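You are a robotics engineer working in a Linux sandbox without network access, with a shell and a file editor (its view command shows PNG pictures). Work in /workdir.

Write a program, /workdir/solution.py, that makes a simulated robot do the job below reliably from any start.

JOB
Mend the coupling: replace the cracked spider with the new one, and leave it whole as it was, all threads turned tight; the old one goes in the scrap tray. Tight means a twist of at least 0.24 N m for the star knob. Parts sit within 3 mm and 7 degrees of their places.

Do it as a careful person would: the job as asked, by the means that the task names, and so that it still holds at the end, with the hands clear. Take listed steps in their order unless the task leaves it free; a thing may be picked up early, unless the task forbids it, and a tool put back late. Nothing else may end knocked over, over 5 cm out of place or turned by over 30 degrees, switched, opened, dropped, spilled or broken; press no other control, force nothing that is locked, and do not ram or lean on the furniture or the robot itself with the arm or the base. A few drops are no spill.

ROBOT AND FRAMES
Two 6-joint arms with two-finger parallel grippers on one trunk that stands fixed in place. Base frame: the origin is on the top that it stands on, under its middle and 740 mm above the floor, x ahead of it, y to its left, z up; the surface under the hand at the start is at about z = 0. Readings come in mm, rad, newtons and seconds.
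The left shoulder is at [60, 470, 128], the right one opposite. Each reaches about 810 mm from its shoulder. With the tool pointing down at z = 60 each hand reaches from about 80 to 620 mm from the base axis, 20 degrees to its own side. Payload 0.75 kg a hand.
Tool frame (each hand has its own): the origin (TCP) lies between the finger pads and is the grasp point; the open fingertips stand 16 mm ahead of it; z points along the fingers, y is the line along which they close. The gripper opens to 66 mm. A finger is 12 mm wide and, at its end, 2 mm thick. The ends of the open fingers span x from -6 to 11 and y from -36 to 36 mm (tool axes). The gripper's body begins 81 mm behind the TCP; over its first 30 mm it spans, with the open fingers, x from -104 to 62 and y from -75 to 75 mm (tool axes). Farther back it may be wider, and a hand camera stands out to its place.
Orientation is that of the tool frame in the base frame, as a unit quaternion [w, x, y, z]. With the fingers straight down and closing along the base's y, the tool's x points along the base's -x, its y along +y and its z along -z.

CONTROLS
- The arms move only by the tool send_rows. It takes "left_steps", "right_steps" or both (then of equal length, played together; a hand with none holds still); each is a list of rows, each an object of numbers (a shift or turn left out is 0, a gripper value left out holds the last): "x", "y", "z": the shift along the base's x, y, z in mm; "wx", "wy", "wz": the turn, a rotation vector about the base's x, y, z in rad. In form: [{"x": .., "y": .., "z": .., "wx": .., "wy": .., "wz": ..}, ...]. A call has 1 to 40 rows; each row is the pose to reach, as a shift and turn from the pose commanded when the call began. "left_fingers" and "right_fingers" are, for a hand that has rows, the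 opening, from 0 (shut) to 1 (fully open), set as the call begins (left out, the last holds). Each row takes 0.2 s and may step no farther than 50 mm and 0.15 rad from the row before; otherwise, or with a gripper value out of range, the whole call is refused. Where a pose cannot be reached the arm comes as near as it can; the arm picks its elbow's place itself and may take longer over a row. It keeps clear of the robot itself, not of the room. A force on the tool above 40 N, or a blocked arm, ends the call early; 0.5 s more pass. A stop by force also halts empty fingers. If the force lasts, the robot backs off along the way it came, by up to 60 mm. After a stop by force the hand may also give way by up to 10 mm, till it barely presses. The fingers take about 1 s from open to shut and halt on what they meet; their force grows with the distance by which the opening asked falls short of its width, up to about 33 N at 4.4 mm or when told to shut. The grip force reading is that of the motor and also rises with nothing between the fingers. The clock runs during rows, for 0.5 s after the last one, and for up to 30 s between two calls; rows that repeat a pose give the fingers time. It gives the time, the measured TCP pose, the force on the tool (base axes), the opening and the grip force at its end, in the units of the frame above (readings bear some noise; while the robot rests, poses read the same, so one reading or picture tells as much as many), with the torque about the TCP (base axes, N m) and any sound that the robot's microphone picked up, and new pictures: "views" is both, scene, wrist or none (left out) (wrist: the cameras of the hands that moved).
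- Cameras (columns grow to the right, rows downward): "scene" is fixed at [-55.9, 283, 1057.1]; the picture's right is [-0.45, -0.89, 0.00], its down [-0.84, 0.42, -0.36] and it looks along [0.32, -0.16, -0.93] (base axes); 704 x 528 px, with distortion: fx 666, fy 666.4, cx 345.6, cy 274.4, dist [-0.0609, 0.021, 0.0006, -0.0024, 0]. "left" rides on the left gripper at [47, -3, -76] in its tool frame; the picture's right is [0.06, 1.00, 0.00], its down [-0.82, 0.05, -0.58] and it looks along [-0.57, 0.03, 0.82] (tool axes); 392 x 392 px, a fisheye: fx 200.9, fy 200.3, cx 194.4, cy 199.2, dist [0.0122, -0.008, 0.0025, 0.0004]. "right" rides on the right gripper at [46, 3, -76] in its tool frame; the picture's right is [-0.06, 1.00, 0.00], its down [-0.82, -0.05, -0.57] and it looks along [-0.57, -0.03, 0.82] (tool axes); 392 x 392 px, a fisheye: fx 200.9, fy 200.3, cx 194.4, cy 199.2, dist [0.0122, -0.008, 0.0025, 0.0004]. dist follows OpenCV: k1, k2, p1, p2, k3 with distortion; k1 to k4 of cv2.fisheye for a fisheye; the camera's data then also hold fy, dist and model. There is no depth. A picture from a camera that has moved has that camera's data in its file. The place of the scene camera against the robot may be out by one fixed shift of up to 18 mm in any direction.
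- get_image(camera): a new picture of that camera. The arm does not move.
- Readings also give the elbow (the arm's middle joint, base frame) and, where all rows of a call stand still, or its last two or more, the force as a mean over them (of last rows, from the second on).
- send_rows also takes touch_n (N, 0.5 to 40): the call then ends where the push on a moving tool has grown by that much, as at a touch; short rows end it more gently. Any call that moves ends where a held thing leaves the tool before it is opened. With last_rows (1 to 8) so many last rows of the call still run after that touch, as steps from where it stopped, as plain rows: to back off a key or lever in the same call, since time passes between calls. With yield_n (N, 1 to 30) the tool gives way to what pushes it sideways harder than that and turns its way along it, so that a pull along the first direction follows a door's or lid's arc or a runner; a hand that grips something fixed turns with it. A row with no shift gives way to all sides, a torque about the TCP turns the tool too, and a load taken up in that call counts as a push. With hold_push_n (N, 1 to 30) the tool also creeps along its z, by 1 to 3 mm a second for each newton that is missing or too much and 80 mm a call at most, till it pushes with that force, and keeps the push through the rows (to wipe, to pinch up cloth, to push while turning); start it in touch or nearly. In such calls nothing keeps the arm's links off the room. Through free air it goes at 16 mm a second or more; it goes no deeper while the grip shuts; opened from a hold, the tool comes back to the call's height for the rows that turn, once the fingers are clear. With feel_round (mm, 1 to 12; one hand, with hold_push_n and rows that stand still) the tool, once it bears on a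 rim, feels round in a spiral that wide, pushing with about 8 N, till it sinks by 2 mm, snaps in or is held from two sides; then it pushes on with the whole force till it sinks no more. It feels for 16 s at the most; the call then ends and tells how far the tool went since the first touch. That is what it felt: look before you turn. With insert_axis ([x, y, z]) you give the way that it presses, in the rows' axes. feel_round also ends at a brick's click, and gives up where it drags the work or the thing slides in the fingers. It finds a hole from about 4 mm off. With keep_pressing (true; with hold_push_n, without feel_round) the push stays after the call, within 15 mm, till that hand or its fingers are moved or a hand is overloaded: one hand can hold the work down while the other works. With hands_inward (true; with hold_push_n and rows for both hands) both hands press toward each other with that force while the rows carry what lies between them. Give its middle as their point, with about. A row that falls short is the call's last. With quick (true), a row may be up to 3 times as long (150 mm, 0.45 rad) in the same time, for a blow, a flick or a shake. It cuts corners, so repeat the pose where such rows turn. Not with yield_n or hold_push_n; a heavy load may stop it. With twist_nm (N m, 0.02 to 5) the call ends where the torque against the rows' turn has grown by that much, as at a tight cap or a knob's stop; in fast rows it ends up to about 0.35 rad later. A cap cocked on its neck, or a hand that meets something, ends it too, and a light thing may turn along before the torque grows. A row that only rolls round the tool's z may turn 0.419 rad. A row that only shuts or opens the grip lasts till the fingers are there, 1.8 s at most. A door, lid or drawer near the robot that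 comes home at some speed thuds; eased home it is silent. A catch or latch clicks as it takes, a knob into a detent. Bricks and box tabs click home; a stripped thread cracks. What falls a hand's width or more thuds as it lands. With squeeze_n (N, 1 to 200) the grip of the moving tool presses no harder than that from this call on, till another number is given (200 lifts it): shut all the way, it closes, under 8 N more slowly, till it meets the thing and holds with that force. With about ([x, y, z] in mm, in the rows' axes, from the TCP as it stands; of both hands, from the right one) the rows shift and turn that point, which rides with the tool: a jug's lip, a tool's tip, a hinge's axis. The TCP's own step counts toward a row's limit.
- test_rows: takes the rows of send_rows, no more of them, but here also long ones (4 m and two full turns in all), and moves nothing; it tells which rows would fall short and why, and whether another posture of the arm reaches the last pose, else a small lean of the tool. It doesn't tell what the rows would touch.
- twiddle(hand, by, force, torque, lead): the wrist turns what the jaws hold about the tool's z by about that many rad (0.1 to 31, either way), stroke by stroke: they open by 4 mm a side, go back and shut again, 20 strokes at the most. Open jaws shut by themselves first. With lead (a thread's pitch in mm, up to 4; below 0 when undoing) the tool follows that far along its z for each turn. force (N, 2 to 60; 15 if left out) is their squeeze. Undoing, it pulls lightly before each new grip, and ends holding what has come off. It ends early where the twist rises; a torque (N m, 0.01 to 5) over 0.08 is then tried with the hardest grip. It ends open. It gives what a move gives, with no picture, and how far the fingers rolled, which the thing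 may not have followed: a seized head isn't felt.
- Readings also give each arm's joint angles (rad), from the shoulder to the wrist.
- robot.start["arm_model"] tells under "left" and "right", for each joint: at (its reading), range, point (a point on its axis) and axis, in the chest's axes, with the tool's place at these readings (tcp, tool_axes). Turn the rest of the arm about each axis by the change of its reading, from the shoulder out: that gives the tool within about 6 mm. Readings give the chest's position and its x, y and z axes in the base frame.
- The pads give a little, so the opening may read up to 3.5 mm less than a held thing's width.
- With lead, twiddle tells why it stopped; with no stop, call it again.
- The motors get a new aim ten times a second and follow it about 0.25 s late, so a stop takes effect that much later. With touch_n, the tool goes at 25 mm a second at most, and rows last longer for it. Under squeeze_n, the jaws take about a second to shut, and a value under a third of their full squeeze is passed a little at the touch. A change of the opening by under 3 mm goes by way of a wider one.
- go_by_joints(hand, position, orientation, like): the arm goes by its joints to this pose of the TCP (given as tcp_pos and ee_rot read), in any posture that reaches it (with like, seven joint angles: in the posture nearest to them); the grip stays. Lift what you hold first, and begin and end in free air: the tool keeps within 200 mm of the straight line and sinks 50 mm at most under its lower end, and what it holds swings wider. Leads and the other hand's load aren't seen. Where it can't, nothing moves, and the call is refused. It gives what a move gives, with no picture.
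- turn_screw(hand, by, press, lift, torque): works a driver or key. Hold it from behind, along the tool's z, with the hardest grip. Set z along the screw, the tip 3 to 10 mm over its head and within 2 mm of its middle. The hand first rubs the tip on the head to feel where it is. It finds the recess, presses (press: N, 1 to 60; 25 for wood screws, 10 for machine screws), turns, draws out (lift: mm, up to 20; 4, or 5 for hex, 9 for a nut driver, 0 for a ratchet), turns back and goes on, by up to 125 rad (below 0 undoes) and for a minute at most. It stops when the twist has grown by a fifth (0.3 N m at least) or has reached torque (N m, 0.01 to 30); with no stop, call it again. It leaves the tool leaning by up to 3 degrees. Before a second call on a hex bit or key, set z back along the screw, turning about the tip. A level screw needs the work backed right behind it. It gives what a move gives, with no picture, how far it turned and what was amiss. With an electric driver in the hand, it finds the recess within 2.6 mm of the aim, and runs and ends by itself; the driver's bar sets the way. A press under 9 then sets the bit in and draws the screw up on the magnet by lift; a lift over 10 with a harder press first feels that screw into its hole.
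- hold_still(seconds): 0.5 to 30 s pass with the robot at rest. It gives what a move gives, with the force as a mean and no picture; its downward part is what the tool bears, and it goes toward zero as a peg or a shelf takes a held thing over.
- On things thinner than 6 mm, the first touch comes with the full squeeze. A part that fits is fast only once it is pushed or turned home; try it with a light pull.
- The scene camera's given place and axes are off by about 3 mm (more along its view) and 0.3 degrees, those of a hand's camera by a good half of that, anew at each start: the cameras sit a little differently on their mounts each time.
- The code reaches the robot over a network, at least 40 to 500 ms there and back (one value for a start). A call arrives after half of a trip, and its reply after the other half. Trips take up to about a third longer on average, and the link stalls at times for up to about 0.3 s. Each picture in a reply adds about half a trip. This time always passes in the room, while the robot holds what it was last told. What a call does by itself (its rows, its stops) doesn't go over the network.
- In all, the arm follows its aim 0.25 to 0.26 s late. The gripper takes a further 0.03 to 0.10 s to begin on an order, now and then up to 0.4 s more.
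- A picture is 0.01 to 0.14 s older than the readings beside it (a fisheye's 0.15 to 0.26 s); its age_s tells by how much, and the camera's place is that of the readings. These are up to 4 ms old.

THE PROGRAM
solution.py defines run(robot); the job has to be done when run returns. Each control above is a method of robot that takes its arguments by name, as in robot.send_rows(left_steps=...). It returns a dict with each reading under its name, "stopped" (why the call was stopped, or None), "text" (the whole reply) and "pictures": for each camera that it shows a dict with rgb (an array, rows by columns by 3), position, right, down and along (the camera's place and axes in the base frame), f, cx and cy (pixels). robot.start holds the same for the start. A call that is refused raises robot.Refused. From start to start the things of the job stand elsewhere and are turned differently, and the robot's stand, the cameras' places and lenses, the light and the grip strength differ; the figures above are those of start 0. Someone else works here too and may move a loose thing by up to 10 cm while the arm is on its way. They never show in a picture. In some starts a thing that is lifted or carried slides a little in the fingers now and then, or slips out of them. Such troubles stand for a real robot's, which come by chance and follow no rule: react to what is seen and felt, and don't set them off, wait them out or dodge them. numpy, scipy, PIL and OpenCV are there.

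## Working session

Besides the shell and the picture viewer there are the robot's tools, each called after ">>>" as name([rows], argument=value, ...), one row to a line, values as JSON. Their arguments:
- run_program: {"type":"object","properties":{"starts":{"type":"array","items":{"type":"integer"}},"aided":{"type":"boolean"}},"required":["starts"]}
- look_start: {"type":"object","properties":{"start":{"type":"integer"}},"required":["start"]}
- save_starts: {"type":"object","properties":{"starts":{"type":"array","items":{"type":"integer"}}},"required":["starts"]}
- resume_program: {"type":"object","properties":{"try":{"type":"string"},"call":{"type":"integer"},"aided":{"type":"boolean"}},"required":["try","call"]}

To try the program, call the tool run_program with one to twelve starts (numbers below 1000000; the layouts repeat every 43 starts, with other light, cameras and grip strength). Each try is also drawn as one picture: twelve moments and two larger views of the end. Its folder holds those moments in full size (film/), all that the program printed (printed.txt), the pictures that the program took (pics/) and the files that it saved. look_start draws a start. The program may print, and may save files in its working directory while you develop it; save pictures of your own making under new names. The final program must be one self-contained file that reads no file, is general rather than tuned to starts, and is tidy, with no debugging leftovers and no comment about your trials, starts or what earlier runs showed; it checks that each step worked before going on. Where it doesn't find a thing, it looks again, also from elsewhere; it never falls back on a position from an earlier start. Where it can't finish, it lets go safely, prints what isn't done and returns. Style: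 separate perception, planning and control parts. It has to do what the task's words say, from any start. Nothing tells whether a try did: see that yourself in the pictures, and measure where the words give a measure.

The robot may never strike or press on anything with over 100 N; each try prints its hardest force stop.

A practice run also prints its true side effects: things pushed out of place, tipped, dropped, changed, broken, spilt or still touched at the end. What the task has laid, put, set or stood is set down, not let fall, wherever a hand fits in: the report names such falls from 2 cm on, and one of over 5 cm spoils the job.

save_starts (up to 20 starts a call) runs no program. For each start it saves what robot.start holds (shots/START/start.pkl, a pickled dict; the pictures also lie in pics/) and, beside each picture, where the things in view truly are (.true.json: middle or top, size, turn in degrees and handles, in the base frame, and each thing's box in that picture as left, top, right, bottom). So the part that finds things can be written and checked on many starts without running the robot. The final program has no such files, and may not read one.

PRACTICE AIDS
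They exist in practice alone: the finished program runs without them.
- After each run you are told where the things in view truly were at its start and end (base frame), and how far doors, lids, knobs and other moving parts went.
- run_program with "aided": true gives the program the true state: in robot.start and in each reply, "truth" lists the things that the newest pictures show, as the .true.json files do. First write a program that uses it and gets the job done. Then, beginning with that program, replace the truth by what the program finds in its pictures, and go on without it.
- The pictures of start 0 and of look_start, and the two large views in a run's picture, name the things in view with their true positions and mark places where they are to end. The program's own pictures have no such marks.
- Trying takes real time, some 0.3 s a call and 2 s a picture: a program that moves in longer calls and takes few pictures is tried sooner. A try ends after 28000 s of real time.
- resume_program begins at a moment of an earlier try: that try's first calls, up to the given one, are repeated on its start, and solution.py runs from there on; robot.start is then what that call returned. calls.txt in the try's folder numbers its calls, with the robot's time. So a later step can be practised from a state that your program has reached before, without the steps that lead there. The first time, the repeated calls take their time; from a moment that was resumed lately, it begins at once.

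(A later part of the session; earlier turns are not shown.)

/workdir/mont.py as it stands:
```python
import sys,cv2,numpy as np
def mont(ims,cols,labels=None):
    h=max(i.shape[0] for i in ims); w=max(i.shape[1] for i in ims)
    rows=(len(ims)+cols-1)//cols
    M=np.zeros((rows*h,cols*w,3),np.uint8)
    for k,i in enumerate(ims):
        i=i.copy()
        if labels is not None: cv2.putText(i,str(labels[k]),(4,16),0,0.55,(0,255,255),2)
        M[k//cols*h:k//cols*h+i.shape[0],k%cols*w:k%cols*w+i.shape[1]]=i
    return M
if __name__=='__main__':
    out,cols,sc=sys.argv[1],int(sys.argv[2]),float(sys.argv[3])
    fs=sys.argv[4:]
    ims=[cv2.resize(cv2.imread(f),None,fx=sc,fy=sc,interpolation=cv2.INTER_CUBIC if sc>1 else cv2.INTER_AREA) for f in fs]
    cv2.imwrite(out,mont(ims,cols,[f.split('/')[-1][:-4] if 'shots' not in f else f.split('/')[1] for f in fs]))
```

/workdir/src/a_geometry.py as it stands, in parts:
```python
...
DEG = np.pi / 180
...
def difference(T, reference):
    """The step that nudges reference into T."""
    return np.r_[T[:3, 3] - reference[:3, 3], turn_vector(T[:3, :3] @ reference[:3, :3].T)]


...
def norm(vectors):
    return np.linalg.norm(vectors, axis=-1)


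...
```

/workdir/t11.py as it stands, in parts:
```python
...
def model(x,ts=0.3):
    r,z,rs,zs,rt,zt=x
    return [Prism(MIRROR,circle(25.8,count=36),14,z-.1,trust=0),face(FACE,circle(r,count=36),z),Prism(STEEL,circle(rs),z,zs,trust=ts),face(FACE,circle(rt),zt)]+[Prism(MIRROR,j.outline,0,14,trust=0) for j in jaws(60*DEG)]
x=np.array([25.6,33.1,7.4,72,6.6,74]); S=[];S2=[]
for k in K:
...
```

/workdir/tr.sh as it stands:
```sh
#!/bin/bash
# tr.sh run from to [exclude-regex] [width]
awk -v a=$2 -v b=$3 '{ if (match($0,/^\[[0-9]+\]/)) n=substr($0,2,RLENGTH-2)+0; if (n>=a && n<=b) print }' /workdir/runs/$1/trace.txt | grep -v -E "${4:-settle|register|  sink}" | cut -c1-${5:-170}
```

View /workdir/v/a.png

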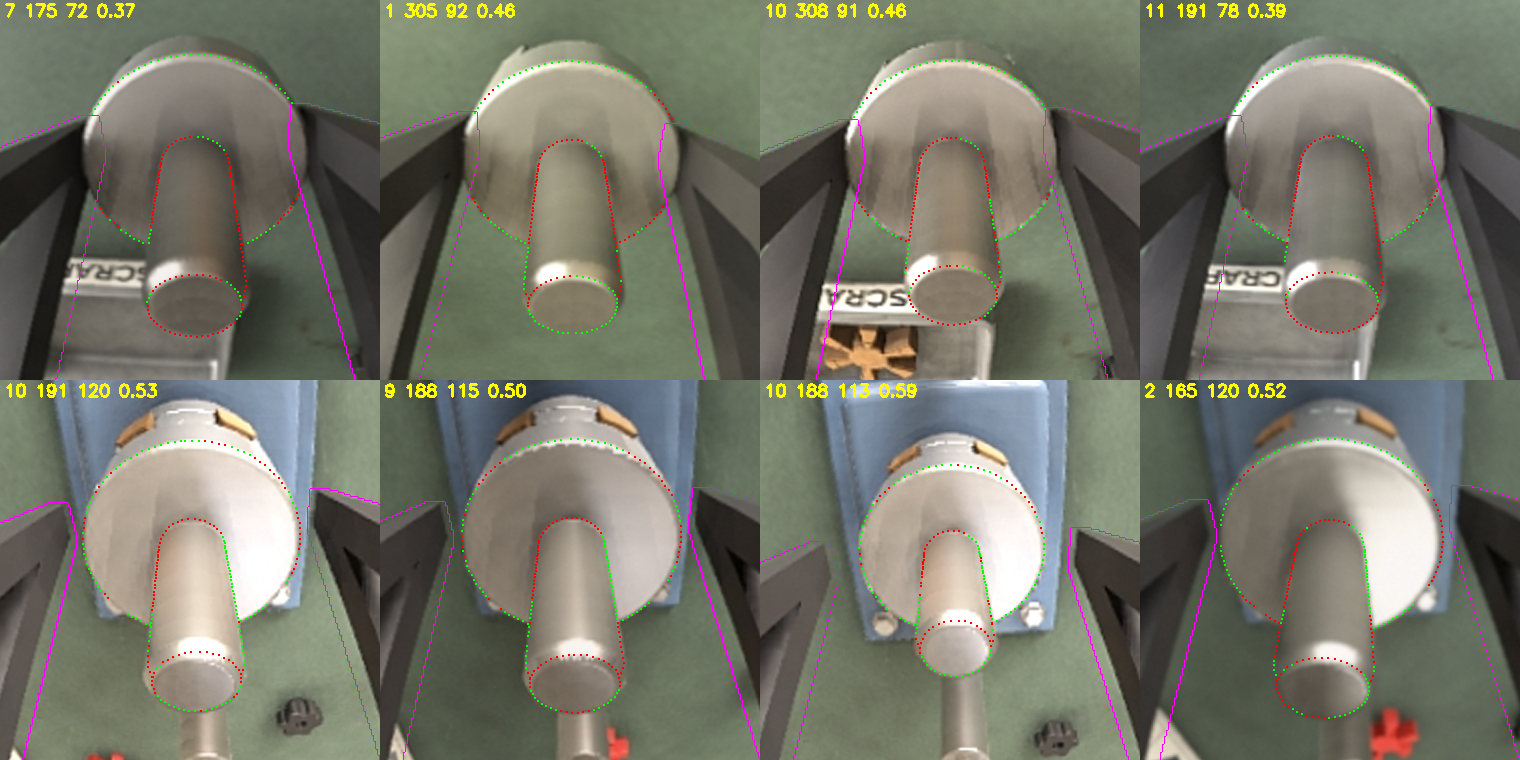

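```bash
cd /workdir && sed -i 's/face(FACE,circle(r,count=36),z),Prism(STEEL,circle(rs),z,zs,trust=ts),face(FACE,circle(rt),zt)/face(STEEL,circle(r,count=36),z),Prism(STEEL,circle(rs),z,zs),face(STEEL,circle(rt),zt)/; s/x=np.array(\[25.6,33.1,7.4,72,6.6,74\])/x=np.array([25.7,33.0,7.5,71,6.5,74])/' t11.py && python3 t11.py
```

```text
bench 54 new support [0.62 0.68 0.79] old [0.35 0.45 0.62]
seated 37 new support [0.44 0.54 0.73] old [0.36 0.47 0.75]
seated err [0.31 0.17 0.98 0.17 0.24] [0.31 0.43 0.89 0.39 0.45]
seated err [ 0.17  0.35  0.67 -0.29 -0.29] [0.24 0.43 0.92 0.39 0.42]
0.3749188553882485
[26.07 32.68  7.25 69.5   6.88 73.95] 0.34679246530080243
[26.06 32.76  7.   68.    6.7  73.99] 0.3354313322638339
```

```bash
cd /workdir && grep -H "TRUTH" runs/013_*/trace.txt | awk '{for(i=1;i<=NF;i++) if($i ~ /\)$/){t=$(i+2)}; if(t>4) print}' | grep -v start3/ | cut -c1-120 | head -20; python3 - <<'E'
import pickle,numpy as np
from dev import *
K=pickle.load(open('/tmp/K013.pkl','rb'))
for a,b in zip(K,K[1:]):
    if a['held'] and a['held']==b['held'] and a['run']==b['run'] and a['side']==b['side'] and b['call']-a['call']<25:
        d=difference(b['grip'],a['grip'])
        if norm(d[:3])>1.5 or norm(d[3:])>3*DEG: print(a['run'],a['call'],b['call'],a['held'],d[:3],d[3:]/DEG)
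E
X="settle|register|route|spot"; ./tr.sh 013_start8 283 312 "$X" 120 | grep -v "TRUTH"; grep "TRUTH upper" runs/013_start8/trace.txt | sed -n '/\[28[0-9]\]/,$p' | cut -c1-80 | awk 'NR%3==0' | head -12
```

```text
runs/013_start0/trace.txt:[73]    TRUTH star knob (107.0, 182.0, 15.0) -33.0 5 [3.0, 28.0]
runs/013_start0/trace.txt:[74]    TRUTH star knob (106.0, 183.0, 14.0) -33.0 5 [2.0, 27.0]
runs/013_start0/trace.txt:[75]    TRUTH star knob (106.0, 181.0, 13.0) -33.0 6 [0.0, 26.0]
runs/013_start10/trace.txt:[397]    TRUTH star knob (246.0, 24.0, 158.0) 23.0 5 [147.0, 170.0]
runs/013_start10/trace.txt:[398]    TRUTH star knob (245.0, 24.0, 156.0) 23.0 5 [144.0, 169.0]
runs/013_start10/trace.txt:[401]    TRUTH star knob (245.0, 25.0, 157.0) 73.0 5 [145.0, 170.0]
runs/013_start5/trace.txt:[77]    TRUTH star knob (145.0, 214.0, 11.0) -150.0 5 [-1.0, 23.0]
runs/013_start5/trace.txt:[149]    TRUTH star knob (35.0, 195.0, 20.0) -149.0 5 [7.0, 32.0]
runs/013_start5/trace.txt:[150]    TRUTH star knob (35.0, 196.0, 18.0) -149.0 5 [6.0, 30.0]
runs/013_start5/trace.txt:[151]    TRUTH star knob (35.0, 196.0, 15.0) -149.0 5 [3.0, 28.0]
runs/013_start5/trace.txt:[152]    TRUTH star knob (34.0, 195.0, 12.0) -149.0 5 [0.0, 24.0]
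runs/013_start5/trace.txt:[153]    TRUTH star knob (34.0, 195.0, 11.0) -149.0 5 [-1.0, 23.0]
runs/013_start7/trace.txt:[128]    TRUTH star knob (296.0, -124.0, 171.0) 93.0 10 [157.0, 186.0]
runs/013_start7/trace.txt:[129]    TRUTH star knob (296.0, -124.0, 172.0) 93.0 10 [157.0, 186.0]
runs/013_start7/trace.txt:[130]    TRUTH star knob (448.0, -136.0, 54.0) -92.0 7 [41.0, 68.0]
runs/013_start7/trace.txt:[131]    TRUTH star knob (449.0, -136.0, 54.0) -92.0 7 [41.0, 68.0]
runs/013_start8/trace.txt:[133]    TRUTH star knob (245.0, -24.0, 181.0) -73.0 7 [168.0, 194.0]
runs/013_start9/trace.txt:[86]    TRUTH star knob (152.0, 176.0, 17.0) 91.0 5 [5.0, 29.0]
runs/013_start9/trace.txt:[87]    TRUTH star knob (151.0, 176.0, 17.0) 91.0 5 [5.0, 29.0]
runs/013_start9/trace.txt:[88]    TRUTH star knob (151.0, 175.0, 14.0) 91.0 5 [2.0, 26.0]
013_start0 70 72 left star knob [0.69 0.18 0.65] [-0.2   5.32  0.14]
013_start1 69 71 left star knob [ 1.07 -0.15 -0.9 ] [-0.04  3.16 -0.09]
013_start2 68 70 left star knob [ 0.96 -0.17 -0.8 ] [-0.02  3.29  0.4 ]
013_start3 262 275 new spider [-2.2   0.53 -2.46] [-0.94 -2.61  0.43]
013_start3 275 282 new spider [-1.74 -0.29 -4.42] [-0.86 -6.9   4.49]
013_start3 296 310 new spider [ 2.75  0.47 -1.39] [-0.77 -0.2   0.06]
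013_start3 310 317 new spider [-3.79  0.64 -1.48] [ 0.63 -7.01 -2.85]
013_start3 317 324 new spider [-4.24 -0.13  2.18] [ 0.53 -3.6  -2.91]
013_start3 324 331 new spider [ 1.06 -1.11 -1.88] [ 3.05  0.72 -0.07]
013_start4 129 131 right star knob [-1.11  0.16  1.6 ] [-0.15 -2.14 -0.18]
013_start4 172 174 upper hub [-0.03 -0.03  2.15] [-0.35  0.59  0.06]
013_start4 218 220 cracked spider [-1.25 -0.02  0.32] [-0.11  1.01  3.61]
013_start4 220 222 cracked spider [ 0.24 -0.11  4.48] [0.14 1.98 1.39]
013_start5 71 73 left star knob [1.03 0.12 0.27] [-0.32  4.95  0.37]
013_start5 143 147 right star knob [0.73 0.02 0.22] [-0.26  3.78  0.09]
013_start5 176 180 bridge [-0.03  0.13 -1.91] [-0.1  -1.8   0.11]
013_start5 180 184 bridge [ 0.11 -0.1   1.67] [-0.01  1.75 -0.09]
013_start5 205 207 upper hub [-1.56 -0.45  1.07] [ 0.98 -1.66  0.1 ]
013_start5 385 392 upper hub [ 0.79 -0.13 -0.37] [ 0.31  1.97 -2.64]
013_start6 146 148 right star knob [-0.77 -0.38  0.21] [ 0.25 -2.99  0.74]
013_start7 129 131 right star knob [ 1.46 -0.19  2.94] [-0.07  7.14  1.72]
013_start7 252 254 upper hub [2.9  1.23 1.11] [-1.71  4.28  0.31]
013_start8 179 181 upper hub [-0.36 -0.38  2.46] [ 0.14  0.01 -0.08]
013_start8 338 340 bridge [ 0.54 -0.18  5.03] [0.14 1.94 0.28]
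013_start8 370 372 left star knob [-1.27  0.19 -0.08] [ 0.12 -4.84  0.69]
013_start8 435 437 right star knob [ 0.24 -0.26  1.13] [0.37 3.34 0.81]
013_start9 83 85 left star knob [ 1.32 -0.12 -0.19] [-0.01  5.85 -0.12]
013_start9 375 377 left star knob [-0.88 -0.18 -0.39] [ 0.1  -4.18  0.78]
013_start9 451 453 right star knob [ 0.73 -0.02 -0.25] [0.17 3.02 0.47]
013_start10 465 467 right star knob [0.56 0.22 0.07] [-0.03  3.18  0.82]
013_start11 141 143 right star knob [-0.34 -0.12 -0.62] [ 0.17 -3.19 -0.07]
[283] grip upper hub 92 93 0.7 [-0.75  0.25 36.88] [-0.4  -0.64] 0.04 51.2
[288] grip upper hub 81 88 0.6 [-0.66  0.25 36.81] [-0.47 -0.6 ] 0.01 51.2
[288] over seat [ 0.36 -0.33  0.36] [-0.32  0.14 -0.07]
[289]   sink [241.53  49.22 128.72] [-0.44  0.51 -0.28] [ 0.5 -1.5  2.6]
[290]   sink [241.71  48.83 126.79] [-0.26  0.13  0.59] [ 2.8 -1.6  6. ]
[291]   sink [241.6   48.82 126.29] [-0.37  0.12  2.89] [ 0.8 -1.9  9.3]
[292]   sink [241.7   48.9  125.28] [-0.27  0.2   4.68] [ 2.1 -3.2 14.4]
[292] offered upper hub 11.48
[292] MISHAP the upper hub did not go home
[296] grip upper hub 94 95 0.69 [-0.59  0.33 36.77] [-0.51 -0.58] -0.01 51.2
[299] grip upper hub 83 85 0.63 [-0.53  0.26 36.73] [-0.54 -0.48] -0.06 51.2
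[299] over seat [ 0.06 -0.04  1.01] [-0.1  -0.03 -0.06]
[300]   sink [241.28  48.54 129.2 ] [-0.6  -0.08  0.28] [ 0.  -1.5  1.5]
[301]   sink [241.6   48.42 127.27] [-0.28 -0.21  1.15] [ 0.2 -0.1  3.5]
[302]   sink [242.01  48.66 126.16] [0.13 0.03 2.84] [0.4 0.4 5.2]
[303]   sink [241.93  48.45 125.35] [ 0.05 -0.17  4.83] [ 2.6 -2.3 12.4]
[303] offered upper hub 11.63
[303] MISHAP the upper hub did not go home
[307] grip upper hub 87 89 0.64 [-0.53  0.3  36.71] [-0.53 -0.46] -0.08 51.2
[310] grip upper hub 77 89 0.66 [-0.45  0.2  36.67] [-0.27 -0.04] -1.0 51.2
[310] over seat [ 0.14 -0.33 -0.55] [ 0.26 -0.31 -0.94]
[284]    TRUTH upper hub (245.0, 50.0, 126.0) -87.0 0 [89.0, 163.0]
[287]    TRUTH upper hub (245.0, 50.0, 131.0) -87.0 0 [94.0, 168.0]
[292]    TRUTH upper hub (245.0, 50.0, 124.0) -88.0 0 [87.0, 162.0]
[295]    TRUTH upper hub (244.0, 50.0, 143.0) -87.0 1 [106.0, 181.0]
[298]    TRUTH upper hub (245.0, 50.0, 130.0) -87.0 0 [93.0, 167.0]
[302]    TRUTH upper hub (245.0, 49.0, 126.0) -87.0 0 [88.0, 163.0]
[307]    TRUTH upper hub (243.0, 49.0, 146.0) -87.0 1 [109.0, 184.0]
[312]    TRUTH upper hub (244.0, 50.0, 130.0) -88.0 0 [93.0, 167.0]
[318]    TRUTH upper hub (245.0, 49.0, 125.0) -88.0 0 [88.0, 162.0]
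[321]    TRUTH upper hub (245.0, 50.0, 118.0) -88.0 0 [81.0, 155.0]
[324]    TRUTH upper hub (245.0, 49.0, 114.0) -88.0 0 [77.0, 151.0]
```

```bash
cd /workdir && ls && wc -l src/*.py && cat build.py && cat src/a_geometry.py src/b_parts.py
```

```text
__pycache__
ba.py
bak
build.py
crop.py
dev.py
dev0.py
devhook.py
exp1.py
exp2.py
exp3.py
exp4.py
exp5.py
exp6.py
exp_common.py
kin0.py
mont.py
old_f_arm.py
pics
poses009.pkl
poses009b.pkl
replay.py
runs
shots
solution.py
src
start0
summ.py
t1.py
t10.py
t11.py
t2.py
t3.py
t4.py
t5.py
t6.py
t7.py
t8.py
t9.py
tr.sh
v
  184 src/a_geometry.py
   77 src/b_parts.py
  214 src/c_edges.py
   62 src/d_hand.py
   61 src/e_find.py
  198 src/f_bench.py
  209 src/g_plan.py
  167 src/h_arm.py
  290 src/i_job.py
  195 src/j_steps.py
 1657 total
import glob,sys
parts=[open(f).read() for f in sorted(glob.glob('/workdir/src/*.py'))]
if len(sys.argv)>1: parts+= [open('/workdir/devhook.py').read()]+[open(a).read() for a in sys.argv[1:] if a!='-']
open('/workdir/solution.py','w').write(''.join(parts))
import contextlib
import itertools
from dataclasses import dataclass, field
from functools import partial

import cv2
import numpy as np
from scipy import linalg, ndimage
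from scipy.spatial.transform import Rotation

# ======================================================================================
# Geometry. Lengths are in mm and angles in rad; a pose is a 4 x 4 matrix.
# ======================================================================================

DEG = np.pi / 180
UP = np.array([0.0, 0.0, 1.0])


def pose(position=(0, 0, 0), rotation=None):
    T = np.eye(4)
    T[:3, 3] = position
    if rotation is not None:
        T[:3, :3] = rotation
    return T


def turn(vector):
    return Rotation.from_rotvec(vector).as_matrix()


def turn_vector(rotation):
    return Rotation.from_matrix(rotation).as_rotvec()


def upright(position, yaw=0.0):
    return pose(position, turn(UP * yaw))


def inverse(T):
    return pose(-T[:3, :3].T @ T[:3, 3], T[:3, :3].T)


def apply(T, points):
    return np.asarray(points, float) @ T[:3, :3].T + T[:3, 3]


def shifted(T, shift):
    return pose(T[:3, 3] + shift, T[:3, :3])


def nudged(T, step):
    """T shifted by step[:3] and turned about its own origin by step[3:], in the outer frame's axes."""
    return pose(T[:3, 3] + step[:3], turn(step[3:6]) @ T[:3, :3])


def difference(T, reference):
    """The step that nudges reference into T."""
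    return np.r_[T[:3, 3] - reference[:3, 3], turn_vector(T[:3, :3] @ reference[:3, :3].T)]


def yaw_of(T):
    return np.arctan2(T[1, 0] - T[0, 1], T[0, 0] + T[1, 1])


def tilt_of(T):
    return np.arccos(np.clip(T[2, 2], -1, 1))


def levelled(T, z):
    return upright([T[0, 3], T[1, 3], z], yaw_of(T))


def wrap(angle, period=2 * np.pi):
    return (angle + period / 2) % period - period / 2


def heading(angle):
    return np.array([np.cos(angle), np.sin(angle)])


def norm(vectors):
    return np.linalg.norm(vectors, axis=-1)


def unit(vectors):
    return vectors / np.maximum(norm(vectors), 1e-9)[..., None]


def circle(radius, centre=(0, 0), count=24):
    return heading(np.arange(count) * 2 * np.pi / count).T * radius + centre


def arc(radius, first, last, count, centre=(0, 0)):
    return heading(np.linspace(first, last, count)).T * radius + centre


def rounded_box(length, width, radius, count=4):
    x, y = length / 2 - radius, width / 2 - radius
    corners = [(x, y), (-x, y), (-x, -y), (x, -y)]
    points = np.vstack([arc(radius, k * np.pi / 2, (k + 1) * np.pi / 2, count, c) for k, c in enumerate(corners)])
    return points[norm(points - np.roll(points, 1, 0)) > 1e-6]


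def turned_2d(points, angle):
    return points @ turn(UP * angle)[:2, :2].T


class Prism:
    """An upright solid of one material: an anticlockwise outline, less its holes, from z0 to z1."""

    def __init__(self, material, outline, z0, z1, holes=(), trust=1.0):
        self.material, self.z0, self.z1, self.trust = material, z0, z1, trust
        loops = [np.asarray(outline, float)] + [np.asarray(hole, float)[::-1] for hole in holes]
        self.outline, self.holes = loops[0], holes
        self.start = np.vstack(loops)
        self.run = np.vstack([np.roll(loop, -1, 0) - loop for loop in loops])
        self.normal = unit(self.run[:, ::-1] * [1, -1])
        before = unit(np.vstack([loop - np.roll(loop, 1, 0) for loop in loops]))
        self.normal_before = before[:, ::-1] * [1, -1]
        self.centre = np.r_[(loops[0].min(0) + loops[0].max(0)) / 2, (z0 + z1) / 2]
        self.radius = np.hypot(norm(loops[0] - self.centre[:2]).max(), (z1 - z0) / 2)

    def hit(self, eye, rays):
        """Distance along each unit ray to this solid, inf where it misses."""
        distance = np.full(len(rays), np.inf)
        offset = self.centre - eye
        near = np.flatnonzero(offset @ offset - (rays @ offset) ** 2 < self.radius ** 2)
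        if len(near) == 0:
            return distance
        d, rel = rays[near], self.start - eye[:2]
        with np.errstate(divide="ignore", invalid="ignore"):
            cross = np.outer(d[:, 0], self.run[:, 1]) - np.outer(d[:, 1], self.run[:, 0])
            t = (rel[:, 0] * self.run[:, 1] - rel[:, 1] * self.run[:, 0]) / cross
            along = (np.outer(d[:, 1], rel[:, 0]) - np.outer(d[:, 0], rel[:, 1])) / cross
            crossing = (along >= 0) & (along < 1) & (t > 0)
            z = eye[2] + t * d[:, 2:]
            best = np.where(crossing & (z >= self.z0) & (z <= self.z1), t, np.inf).min(1)
            if not self.z0 <= eye[2] <= self.z1:
                cap = (np.clip(eye[2], self.z0, self.z1) - eye[2]) / d[:, 2]
                inside = (crossing & (t > cap[:, None])).sum(1) % 2 == 1
                best = np.where(inside & (cap > 0), np.minimum(best, cap), best)
        distance[near] = best
        return distance

    def contour(self, eye, spacing):
        """Points and tangents along the edges at which the solid ends, as seen from eye."""
        rel = eye[:2] - self.start
        facing = (rel * self.normal).sum(1) > 0
        lengths = norm(self.run)
        ends = np.cumsum(lengths)
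        marks = np.arange(spacing / 2, ends[-1], spacing)
        side = np.searchsorted(ends, marks)
        xy = self.start[side] + self.run[side] * (1 - (ends[side] - marks) / lengths[side])[:, None]
        tangent = np.c_[unit(self.run[side]), np.zeros(len(side))]
        points, tangents = [], []
        for z, cap_seen in ((self.z1, eye[2] > self.z1), (self.z0, eye[2] < self.z0)):
            keep = facing[side] != cap_seen
            points.append(np.c_[xy[keep], np.full(keep.sum(), z)])
            tangents.append(tangent[keep])
        heights = np.arange(self.z0 + spacing / 2, self.z1, spacing)
        for corner in self.start[facing != ((rel * self.normal_before).sum(1) > 0)]:
            points.append(np.c_[np.tile(corner, (len(heights), 1)), heights])
            tangents.append(np.tile(UP, (len(heights), 1)))
        return np.vstack(points), np.vstack(tangents)

    def moved(self, T):
        """This solid at an upright pose."""
        outline, *holes = (turned_2d(loop, yaw_of(T)) + T[:2, 3] for loop in (self.outline, *self.holes))
        return Prism(self.material, outline, self.z0 + T[2, 3], self.z1 + T[2, 3], holes, self.trust)

    def corners(self):
        return np.vstack([np.c_[self.outline, np.full(len(self.outline), z)] for z in (self.z0, self.z1)])


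FINGERS_DOWN = np.diag([-1.0, 1.0, -1.0])


def tool_pose(position, yaw, lean=0.0):
    """Fingers down, the camera looking toward `yaw`; `lean` swings the tips that way about the closing line."""
    return pose(position, turn(UP * yaw) @ turn([0, -lean, 0]) @ FINGERS_DOWN)


def tool_yaw(T):
    return np.arctan2(-T[0, 1], T[1, 1])


# ======================================================================================
# The parts. Each has its origin on its axis, at its foot; the fixture's x runs along the bridge.
# ======================================================================================

MAT, BLUE, ORANGE, STEEL, FACE, BLACK, HOLE, RED, BROWN, BRASS, MIRROR = range(11)
COLOURS = [(105, 128, 98), (85, 110, 140), (235, 140, 50), (150, 148, 140), (205, 203, 195), (50, 48, 48), (12, 11, 11),
           (215, 50, 45), (170, 120, 65), (130, 105, 35), (80, 92, 75)]


def star_outline(lobe_at=13.4, lobe_radius=4.65, core=13.9):
    angles = np.arange(72) * 5 * DEG
    off = wrap(angles, 60 * DEG)
    chord = lobe_radius ** 2 - (lobe_at * np.sin(off)) ** 2
    radii = np.maximum(core, np.where(chord > 0, lobe_at * np.cos(off) + np.sqrt(np.abs(chord)), 0))
    return heading(angles).T * radii[:, None]


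def spider_outline():
    leg = np.array([(10.2, -5.9), (11.5, -2.1), (27.5, -5.2), (28, 0), (27.5, 5.2), (11.5, 2.1)])
    return np.vstack([turned_2d(leg, (30 + 60 * k) * DEG) for k in range(6)])


def jaws(first):
    jaw = np.array([(13.0, -2.8), (25.0, -7.0), (25.9, 0.0), (25.0, 7.0), (13.0, 2.8)])
    return [Prism(STEEL, turned_2d(jaw, first + 120 * k * DEG), 0, 14) for k in range(3)]


def face(material, outline, z, holes=(), trust=1.0):
    return Prism(material, outline, z - 0.02, z + 0.02, holes, trust)


POST_X, STUD_TOP, THREAD_START, PITCH = 75.0, 151.0, 145.0, 1.25
POSTS = [np.array([x, 0.0]) for x in (-POST_X, POST_X)]
FIXTURE = ([Prism(BLUE, rounded_box(210.3, 119.6, 1.5, 2), 0.8, 7), Prism(BLUE, rounded_box(88, 74, 6), 7, 55, trust=0),
            Prism(STEEL, circle(25.8, count=36), 55, 75)]
           + [Prism(FACE, circle(6.4, (x, y), 12), 7, 12.5) for x in (-90.8, 90.8) for y in (-45.4, 45.4)]
           + [solid for at in POSTS for solid in (
               Prism(STEEL, circle(9.1, at), 7, 124.9, trust=0), face(FACE, circle(9.1, at), 125),
               Prism(STEEL, circle(3.95, at, 16), 125, STUD_TOP - 0.1, trust=0.5), face(FACE, circle(3.45, at, 16), STUD_TOP))])
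LOWER_JAWS = jaws(0)


@dataclass(eq=False)
class Kind:
    """A sort of loose part, and how the hand holds it."""
    solids: list
    colour: int
    symmetry: float       # the least turn that leaves it the same
    seat_height: float    # of its foot in the fixture
    entry: float          # how far above its seat it first meets the fixture
    grip_height: float    # of the TCP over its foot
    grip_width: float
    grip_yaws: np.ndarray

    @property
    def height(self):
        return max(solid.z1 for solid in self.solids)

    @property
    def radius(self):
        return max(norm(solid.outline).max() for solid in self.solids)


KNOB = Kind([Prism(BLACK, star_outline(), 9.1, 21), Prism(BLACK, circle(7), 0, 9.1), face(HOLE, circle(4.7, count=16), 21.05)],
            BLACK, 60 * DEG, 137, 14, 24, 30.7, np.arange(6) * 60 * DEG)
BRIDGE = Kind([Prism(ORANGE, rounded_box(186.1, 36.2, 18.09, 9), 0, 12, [circle(8.5)] + [circle(4.8, at, 16) for at in POSTS]),
               face(BRASS, circle(12.6), 12.05, [circle(8.5)], trust=0)],
              ORANGE, 180 * DEG, 125, 26, 19, 35.5, np.arange(2) * 180 * DEG)
HUB = Kind([Prism(STEEL, circle(25.8, count=36), 14, 33.1), Prism(STEEL, circle(7.4), 33.1, 71.5), Prism(STEEL, circle(6.2), 71.5, 74)]
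           + jaws(60 * DEG),
           STEEL, 120 * DEG, 77, 14, 37, 50.9, np.arange(12) * 30 * DEG)
OLD_SPIDER, NEW_SPIDER = (Kind([Prism(colour, spider_outline(), 1, 15)], colour, 60 * DEG, 75, 14, 20, 54.5, np.arange(6) * 60 * DEG)
                          for colour in (BROWN, RED))
TRAY = Kind([Prism(STEEL, rounded_box(130, 100, 10), 0, 30, [rounded_box(124, 94, 7)]), Prism(STEEL, rounded_box(124, 94, 7), 0, 4)],
            STEEL, 180 * DEG, 0, 0, 0, 0, np.zeros(0))
```

```bash
cd /workdir && cat src/c_edges.py src/d_hand.py src/e_find.py
```

```text
# ======================================================================================
# Perception, part 1: cameras, and fitting the outline of a model to a picture.
# ======================================================================================

class View:
    """One picture with its lens. All that it measures is in the frame in which `pose` is given."""

    def __init__(self, picture):
        self.rgb = np.asarray(picture["rgb"], np.float32)
        axes = np.c_[picture["right"], picture["down"], picture["along"]]
        self.pose = pose(picture["position"], Rotation.from_matrix(axes).as_matrix())
        self.focal = np.array([picture["f"], picture.get("fy", picture["f"])])
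        self.middle = np.array([picture["cx"], picture["cy"]])
        self.fisheye = picture.get("model") == "fisheye"
        self.dist = np.array(picture.get("dist", np.zeros(5)), float)
        self.open = np.ones(self.rgb.shape[:2], bool)
        self.open[:3] = self.open[-3:] = self.open[:, :3] = self.open[:, -3:] = False
        if self.fisheye:
            rows, columns = np.indices(self.open.shape)
            self.open &= np.hypot(columns - self.middle[0], rows - self.middle[1]) < 1.03 * self.focal[0]

    @property
    def eye(self):
        return self.pose[:3, 3]

    def project(self, points):
        p = apply(inverse(self.pose), np.atleast_2d(points))
        k = self.dist
        if self.fisheye:
            r = np.maximum(norm(p[:, :2]), 1e-9)
            a = np.minimum(np.arctan2(r, p[:, 2]), 1.5)
            xy = p[:, :2] * (a * np.polyval([k[3], k[2], k[1], k[0], 1], a * a) / r)[:, None]
        else:
            xy = np.clip(p[:, :2] / np.maximum(p[:, 2:], 1e-3), -2, 2)
            r2, (x, y) = (xy ** 2).sum(1), xy.T
            xy = xy * np.polyval([k[4], k[1], k[0], 1], r2)[:, None] + np.c_[
                2 * k[2] * x * y + k[3] * (r2 + 2 * x * x), k[2] * (r2 + 2 * y * y) + 2 * k[3] * x * y]
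        return xy * self.focal + self.middle

    def rays(self, pixels):
        flat = ((np.atleast_2d(pixels) - self.middle) / self.focal).astype(float)
        if self.fisheye:
            r = np.maximum(norm(flat), 1e-9)
            a = np.minimum(r, 1.5)
            for _ in range(3):
                a = np.minimum(r / np.polyval([*self.dist[3::-1], 1], a * a), 1.5)
            d = np.c_[flat * (np.sin(a) / r)[:, None], np.cos(a)]
        else:
            d = unit(np.c_[cv2.undistortPoints(flat[:, None], np.eye(3), self.dist)[:, 0], np.ones(len(flat))])
        return d @ self.pose[:3, :3].T

    def on_level(self, pixels, z):
        d = self.rays(pixels)
        return self.eye + d * ((z - self.eye[2]) / np.minimum(d[:, 2], -1e-3))[:, None]

    def picks(self, mask, pixels):
        column, row = np.clip(np.rint(pixels), 0, np.array(mask.shape[::-1]) - 1).astype(int).T
        return mask[row, column]

    def sees(self, pixels):
        return self.picks(self.open, pixels)

    def colours(self, pixels):
        grid = np.asarray(pixels, np.float32)
        flat = grid.reshape(-1, 2)
        padded = np.resize(flat, (-(-max(len(flat), 1) // 256) * 256, 2)).reshape(-1, 256, 2)
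        found = cv2.remap(self.rgb, padded, None, cv2.INTER_LINEAR, borderMode=cv2.BORDER_REPLICATE)
        return found.reshape(-1, 3)[:len(flat)].reshape(grid.shape[:-1] + (3,))

    def hide(self, points, margin=2):
        """Take the convex hull of these points out of what the picture is trusted to show."""
        hull = cv2.convexHull(np.rint(self.project(points)).astype(np.int32))
        covered = cv2.fillConvexPoly(np.zeros(self.open.shape, np.uint8), hull, 1)
        self.open &= cv2.dilate(covered, np.ones((2 * margin + 1,) * 2, np.uint8)) == 0


def tones(rgb):
    """Redness, blueness and lightness as logarithms: differences of these do not depend on the light."""
    r, g, b = np.moveaxis(np.log(np.asarray(rgb, np.float32) + 10), -1, 0)
    return np.stack([r - g, b - g, (r + g + b) / 3], -1)


@dataclass(eq=False)
class Body:
    solids: list
    pose: np.ndarray = field(default_factory=lambda: np.eye(4))

    def corners(self):
        return apply(self.pose, np.vstack([solid.corners() for solid in self.solids]))


def cast(eye, rays, bodies):
    """Distance to, and material of, the first body on each ray. Behind them all lies the mat."""
    distance, material = np.full(len(rays), np.inf), np.full(len(rays), MAT)
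    for body in bodies:
        local_eye, local_rays = apply(inverse(body.pose), eye), rays @ body.pose[:3, :3]
        for solid in body.solids:
            t = solid.hit(local_eye, local_rays)
            material[t < distance] = solid.material
            distance = np.minimum(distance, t)
    return distance, material


@dataclass
class Outline:
    """The visible edges of a body: points and tangents in its frame, and the colour step across each."""
    points: np.ndarray
    tangents: np.ndarray
    steps: np.ndarray
    trust: np.ndarray

    def in_picture(self, view, body_pose):
        pixels = view.project(apply(body_pose, self.points))
        along = unit(view.project(apply(body_pose, self.points + 0.1 * self.tangents)) - pixels)
        return pixels, along[:, ::-1] * [1, -1]


def outline_of(view, body, others=(), spacing=3.0):
    """Edges of the body that the view shows against another material, `spacing` pixels apart."""
    eye = apply(inverse(body.pose), view.eye)
    pieces = [solid.contour(eye, max(0.8, spacing * norm(solid.centre - eye) / view.focal[0])) for solid in body.solids]
    points, tangents = (np.vstack(column) for column in zip(*pieces))
    trust = np.concatenate([np.full(len(p), solid.trust) for solid, (p, _) in zip(body.solids, pieces)])
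    pixels, across = Outline(points, tangents, None, None).in_picture(view, body.pose)
    keep = np.flatnonzero(view.sees(pixels + 2 * across) & view.sees(pixels - 2 * across) & (trust > 0))
    reach = apply(body.pose, points[keep]) - view.eye
    rays = np.vstack([unit(reach)] + [view.rays(pixels[keep] + k * across[keep]) for k in (-1.2, 1.2)])
    distance, material = (a.reshape(3, -1) for a in cast(view.eye, rays, [body, *others]))
    good = (distance[0] > norm(reach) - 1.0) & (material[1] != material[2])
    steps = TONES[material[2]] - TONES[material[1]]
    steps[:, 2] *= np.select([(material[1:] == m).any(0) for m in (BLACK, MIRROR, STEEL)], [0.9, 0.6, 0.08], 0.3)
    keep = keep[good]
    return Outline(points[keep], tangents[keep], unit(steps[good]), trust[keep])


def find_edges(view, pixels, across, steps, reach):
    """Search across each model edge for its colour step. Returns the offsets in pixels and their weights."""
    offsets = np.arange(-reach - 2.5, reach + 2.6, 0.5)
    line = pixels[:, None] + across[:, None] * offsets[:, None]
    beside = across[:, None, ::-1] * [0.8, -0.8]
    rgb = (view.colours(line) + view.colours(line + beside) + view.colours(line - beside)) / 3
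    level = (tones(rgb) * steps[:, None]).sum(-1)
    score = (level[:, 8:] + level[:, 6:-2] - level[:, 2:-6] - level[:, :-8]) / 2
    peak = (score[:, 1:-1] >= score[:, :-2]) & (score[:, 1:-1] > score[:, 2:])
    liking = np.where(peak, score[:, 1:-1], 0) * np.exp(-0.5 * (offsets[5:-5] / reach) ** 2)
    rows, best = np.arange(len(pixels)), liking.argmax(1)
    strength = np.where(liking[rows, best] > 0, score[rows, best + 1], 0)
    window = rgb[rows[:, None], best[:, None] + np.arange(11)]
    jump = window[:, 9] - window[:, 1]
    slope = np.maximum((np.diff(window, axis=1) * jump[:, None]).sum(-1), 0) ** 2 + 1e-9
    offset = offsets[5:-5][best] + slope @ (np.arange(10) - 4.5) / slope.sum(1) / 2
    weight = np.clip((strength - 0.03) / 0.12, 0, 1) * view.sees(pixels + across * offset[:, None])
    return offset, weight


def best_shift(view, outline, body_pose, reach):
    """The shift of the whole outline in the picture, up to `reach` pixels, that meets most of its edges."""
    pixels, across = outline.in_picture(view, body_pose)
    grid = np.arange(-reach, reach + 0.1, 1.5)
    shifts = np.stack(np.meshgrid(grid, grid), -1).reshape(-1, 2)
    pick = slice(None, None, 1 + len(pixels) // 250)
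    spots, step = pixels[pick, None] + shifts, 2.5 * across[pick, None]
    change = ((tones(view.colours(spots + step)) - tones(view.colours(spots - step))) * outline.steps[pick, None]).sum(-1)
    return shifts[np.clip(change, -0.05, 0.3).sum(0).argmax()]


@dataclass
class Fit:
    pose: np.ndarray
    count: int = 0
    support: float = 0.0
    information: np.ndarray = field(default_factory=lambda: np.zeros((6, 6)))


def pixel_jacobian(view, points, pivot):
    """How the points' pixels move with a shift, and a turn about the pivot, of their body: n x 2 x 6."""
    base = view.project(points)
    by_shift = np.stack([(view.project(points + 0.01 * axis) - base) / 0.01 for axis in np.eye(3)], -1)
    return np.concatenate([by_shift, np.cross((points - pivot)[:, None], by_shift)], -1)


def fit_body(view, body, spread, others=(), reaches=(6, 4, 3, 2, 2), search=0, pivot=None):
    """Move the body onto the picture's edges. `spread` (six sigmas or a covariance) says how far it may be
    nudged about the pivot, which is its own origin unless given."""
    prior = np.linalg.inv(np.diag(np.square(spread)) if np.ndim(spread) == 1 else spread)
    start = anchor = pose(body.pose[:3, 3] if pivot is None else pivot)
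    T, result = body.pose, Fit(body.pose)
    for stage, reach in enumerate(((0,) if search else ()) + tuple(reaches)):
        if stage < 2 or stage % 2 == 1:
            outline = outline_of(view, Body(body.solids, T), others)
        if len(outline.points) < 8:
            return Fit(T)
        pixels, across = outline.in_picture(view, T)
        if reach == 0:
            offset, weight = across @ best_shift(view, outline, T, search), np.ones(len(pixels))
        else:
            offset, weight = find_edges(view, pixels, across, outline.steps, reach)
        J = np.einsum("ni,nij->nj", across, pixel_jacobian(view, apply(T, outline.points), anchor[:3, 3]))
        step, pull = np.zeros(6), prior @ difference(anchor, start)
        for scale in np.geomspace(max(reach, 2) * 0.7, max(reach * 0.2, 0.5), 5) if reach else (50,):
            w = weight * outline.trust / (1 + ((offset - J @ step) / scale) ** 2) ** 2
            w = w / max(0.8, scale) ** 2 if reach else w / len(w)
            information = (J.T * w) @ J
            step = np.linalg.solve(information + prior, (J.T * w) @ offset - pull)
        anchor = nudged(anchor, step)
        T = anchor @ inverse(start) @ body.pose
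        met = (weight > 0.3) & (np.abs(offset - J @ step) < 1.0)
        result = Fit(T, int(met.sum()), float(met.mean()), information)
    return result


TONES = tones(COLOURS)


# ======================================================================================
# Perception, part 2: the hand in its own camera's picture.
# ======================================================================================

# One finger in the tool frame, y counted from half the opening: two silhouette lines and two blocks that hold it.
FINGER_LINES = [np.array([(5.5, -0.1, 16.4), (-1.8, 0.05, 15.6)]),
                np.array([(-2.5, 0.2, 13.3), (-7.6, 1.7, -0.7), (-13.0, 3.1, -15.8), (-18.5, 4.7, -30.4)]),
                np.array([(8.9, 3.7, 12.7), (10.7, 6.9, 4.4), (12.8, 12.2, -6.9), (14.4, 16.2, -15.3)])]
FINGER_BLOCKS = [np.array([(7.3, 0, 16.3), (-2.4, 0, 16.3), (7.5, 2, 16), (18, 23, -31), (20, 4.5, -31),
                           (-18.5, 4.6, -30), (-28, 7, -52), (-28, 30, -52), (23, 29, -50)]),
                 np.array(list(itertools.product((-30, 0, 16, 30.5), (5, 15, 26), (-50, -60, -72))))]


def finger_points(points, sign, width):
    return (points + [0, width / 2, 0]) * [1, sign, 1]


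def hide_hand(view, tool, width):
    for sign, block in itertools.product((-1, 1), FINGER_BLOCKS):
        view.hide(apply(tool, finger_points(block, sign, width)))
    view.open[int(view.middle[1] + 0.7 * view.focal[1]):] = False


def finger_edges(view, sign, width):
    """Points along one finger's silhouette, their pixels, and the direction into the finger at each."""
    points, tangents, inward = [], [], []
    for corners, side in zip(FINGER_LINES, (1, 1, -1)):
        corners = finger_points(corners, sign, width)
        run = np.diff(corners, axis=0)
        points.append((corners[:-1, None] + run[:, None] * np.linspace(0.06, 0.94, 8)[:, None]).reshape(-1, 3))
        tangents.append(np.repeat(unit(run), 8, 0))
        inward += [side * sign] * 8 * len(run)
    pixels, across = Outline(np.vstack(points), np.vstack(tangents), None, None).in_picture(view, np.eye(4))
    return np.vstack(points), pixels, across * np.array(inward)[:, None]


def true_mount(shots, mount):
    """The camera's pose in the tool frame, corrected by pictures (view, opening) of the fingers against the mat."""
    into_finger = unit(np.array([0.6, 0.8, -0.3]))

    def measure(shift):
        for (view, width), sign in itertools.product(shots, (-1, 1)):
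            view.pose = shifted(mount, shift)
            points, pixels, across = finger_edges(view, sign, width)
            yield view, pixels, across, -np.einsum("ni,nij->nj", across, pixel_jacobian(view, points, np.zeros(3))[..., :3])

    shifts = np.array(list(itertools.product(np.arange(-5, 5.1, 0.5), np.arange(-5, 5.1, 0.5), np.arange(-5, 5.1, 2.5))))
    score, offsets = -0.01 * norm(shifts) ** 2, np.arange(-25, 25.1, 0.5)
    for view, pixels, across, J in measure(np.zeros(3)):
        level = tones(view.colours(pixels[:, None] + across[:, None] * offsets[:, None])) @ into_finger
        change = np.clip(np.roll(level, -3, 1) - np.roll(level, 3, 1), -0.1, 0.25)
        score += np.take_along_axis(change, np.clip(np.rint(2 * J @ shifts.T).astype(int) + 50, 4, 96), 1).sum(0)
    shift = shifts[score.argmax()]
    for _ in range(3):
        found = [(J, *find_edges(view, pixels, across, np.tile(into_finger, (len(J), 1)), 2))
                 for view, pixels, across, J in measure(shift)]
        J, offset, weight = (np.concatenate(column) for column in zip(*found))
        weight = weight / (1 + offset ** 2) ** 2
        shift = shift + np.linalg.solve((J.T * weight) @ J + 0.3 * np.eye(3), (J.T * weight) @ offset - 0.3 * shift)
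    return shifted(mount, shift), np.mean(weight > 0.15)


# ======================================================================================
# Perception, part 3: finding things on the bench by their colour and shape.
# ======================================================================================

BENCH_LOW, BENCH_HIGH = np.array([-60.0, -560.0]), np.array([640.0, 560.0])


def bench_grid(cell):
    """The middles of the bench's cells, as an array of x by y by 2."""
    return np.stack(np.meshgrid(*(np.arange(a, b, cell) for a, b in zip(BENCH_LOW, BENCH_HIGH)), indexing="ij"), -1)


def colour_mask(view, material):
    """The pixels that may show this material, with the light's cast judged from the mat."""
    red, blue, light = np.moveaxis(tones(cv2.GaussianBlur(view.rgb, (0, 0), 0.7)), -1, 0)
    greenish = view.open & (red + blue < -0.24) & (np.abs(red - blue) < 0.45) & (light > 3.3)
    usual = [np.median(tone[greenish]) if greenish.sum() > 500 else known for tone, known in zip((red, blue, light), TONES[MAT])]
    warmth = red - blue - (usual[0] - usual[1]) + (TONES[MAT, 0] - TONES[MAT, 1])
    green = -(red + blue) / 2
    mat = (green > -0.27 * (usual[0] + usual[1])) & (np.abs(warmth - 0.06) < 0.25)
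    if material == MAT:
        return mat
    if material == RED:
        return (warmth > 0.45) & (green < -0.15)
    if material in (ORANGE, BROWN):
        return (warmth > (0.6 if material == ORANGE else 0.4)) & (green > -0.15)
    grey = ~mat & (warmth > -0.2) & (warmth < 0.35)
    return grey & (light < usual[2] - 0.25) if material == BLACK else grey & (light > usual[2] - 0.5)


def footprint(kind, yaw, cell, margin=0.0):
    """The part seen from above, as a square of cells."""
    half = int((kind.radius + 14) / cell)
    picture = np.zeros((2 * half + 1,) * 2, np.uint8)
    for solid in kind.solids:
        cv2.fillPoly(picture, [np.rint(turned_2d(solid.outline, yaw)[:, ::-1] / cell + half).astype(np.int32)], 1)
    return ndimage.distance_transform_edt(picture == 0) * cell <= margin


def likely_places(view, kind, foot=0.0, count=3):
    """Upright poses at which the picture has the part's colour inside its outline and not around it."""
    cell = 3.0
    grid = bench_grid(cell)
    points = np.c_[grid.reshape(-1, 2), np.full(grid[..., 0].size, foot + 0.75 * kind.solids[0].z1)]
    pixels = view.project(points)
    seen = (view.sees(pixels) & (unit(points - view.eye)[:, 2] < -0.3)).reshape(grid.shape[:2])
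    coloured = np.where(seen, view.picks(colour_mask(view, kind.colour), pixels).reshape(seen.shape), 0.3).astype(np.float32)
    yaws = np.arange(0, kind.symmetry - 1e-6, 10 * DEG) if kind is not HUB else [0.0]
    scores = []
    for yaw in yaws:
        inside, ring = footprint(kind, yaw, cell), footprint(kind, yaw, cell, 13) & ~footprint(kind, yaw, cell, 4)
        scores.append(cv2.filter2D(coloured, -1, (inside / inside.sum() - ring / ring.sum()).astype(np.float32)))
    score, best_yaw = np.max(scores, 0), np.argmax(scores, 0)
    places = []
    while len(places) < count and score.max() > 0.3:
        at = np.unravel_index(score.argmax(), score.shape)
        places.append((float(score[at]), upright([*grid[at], foot], yaws[best_yaw[at]])))
        score[norm(grid - grid[at]) < kind.radius] = 0
    return places
```

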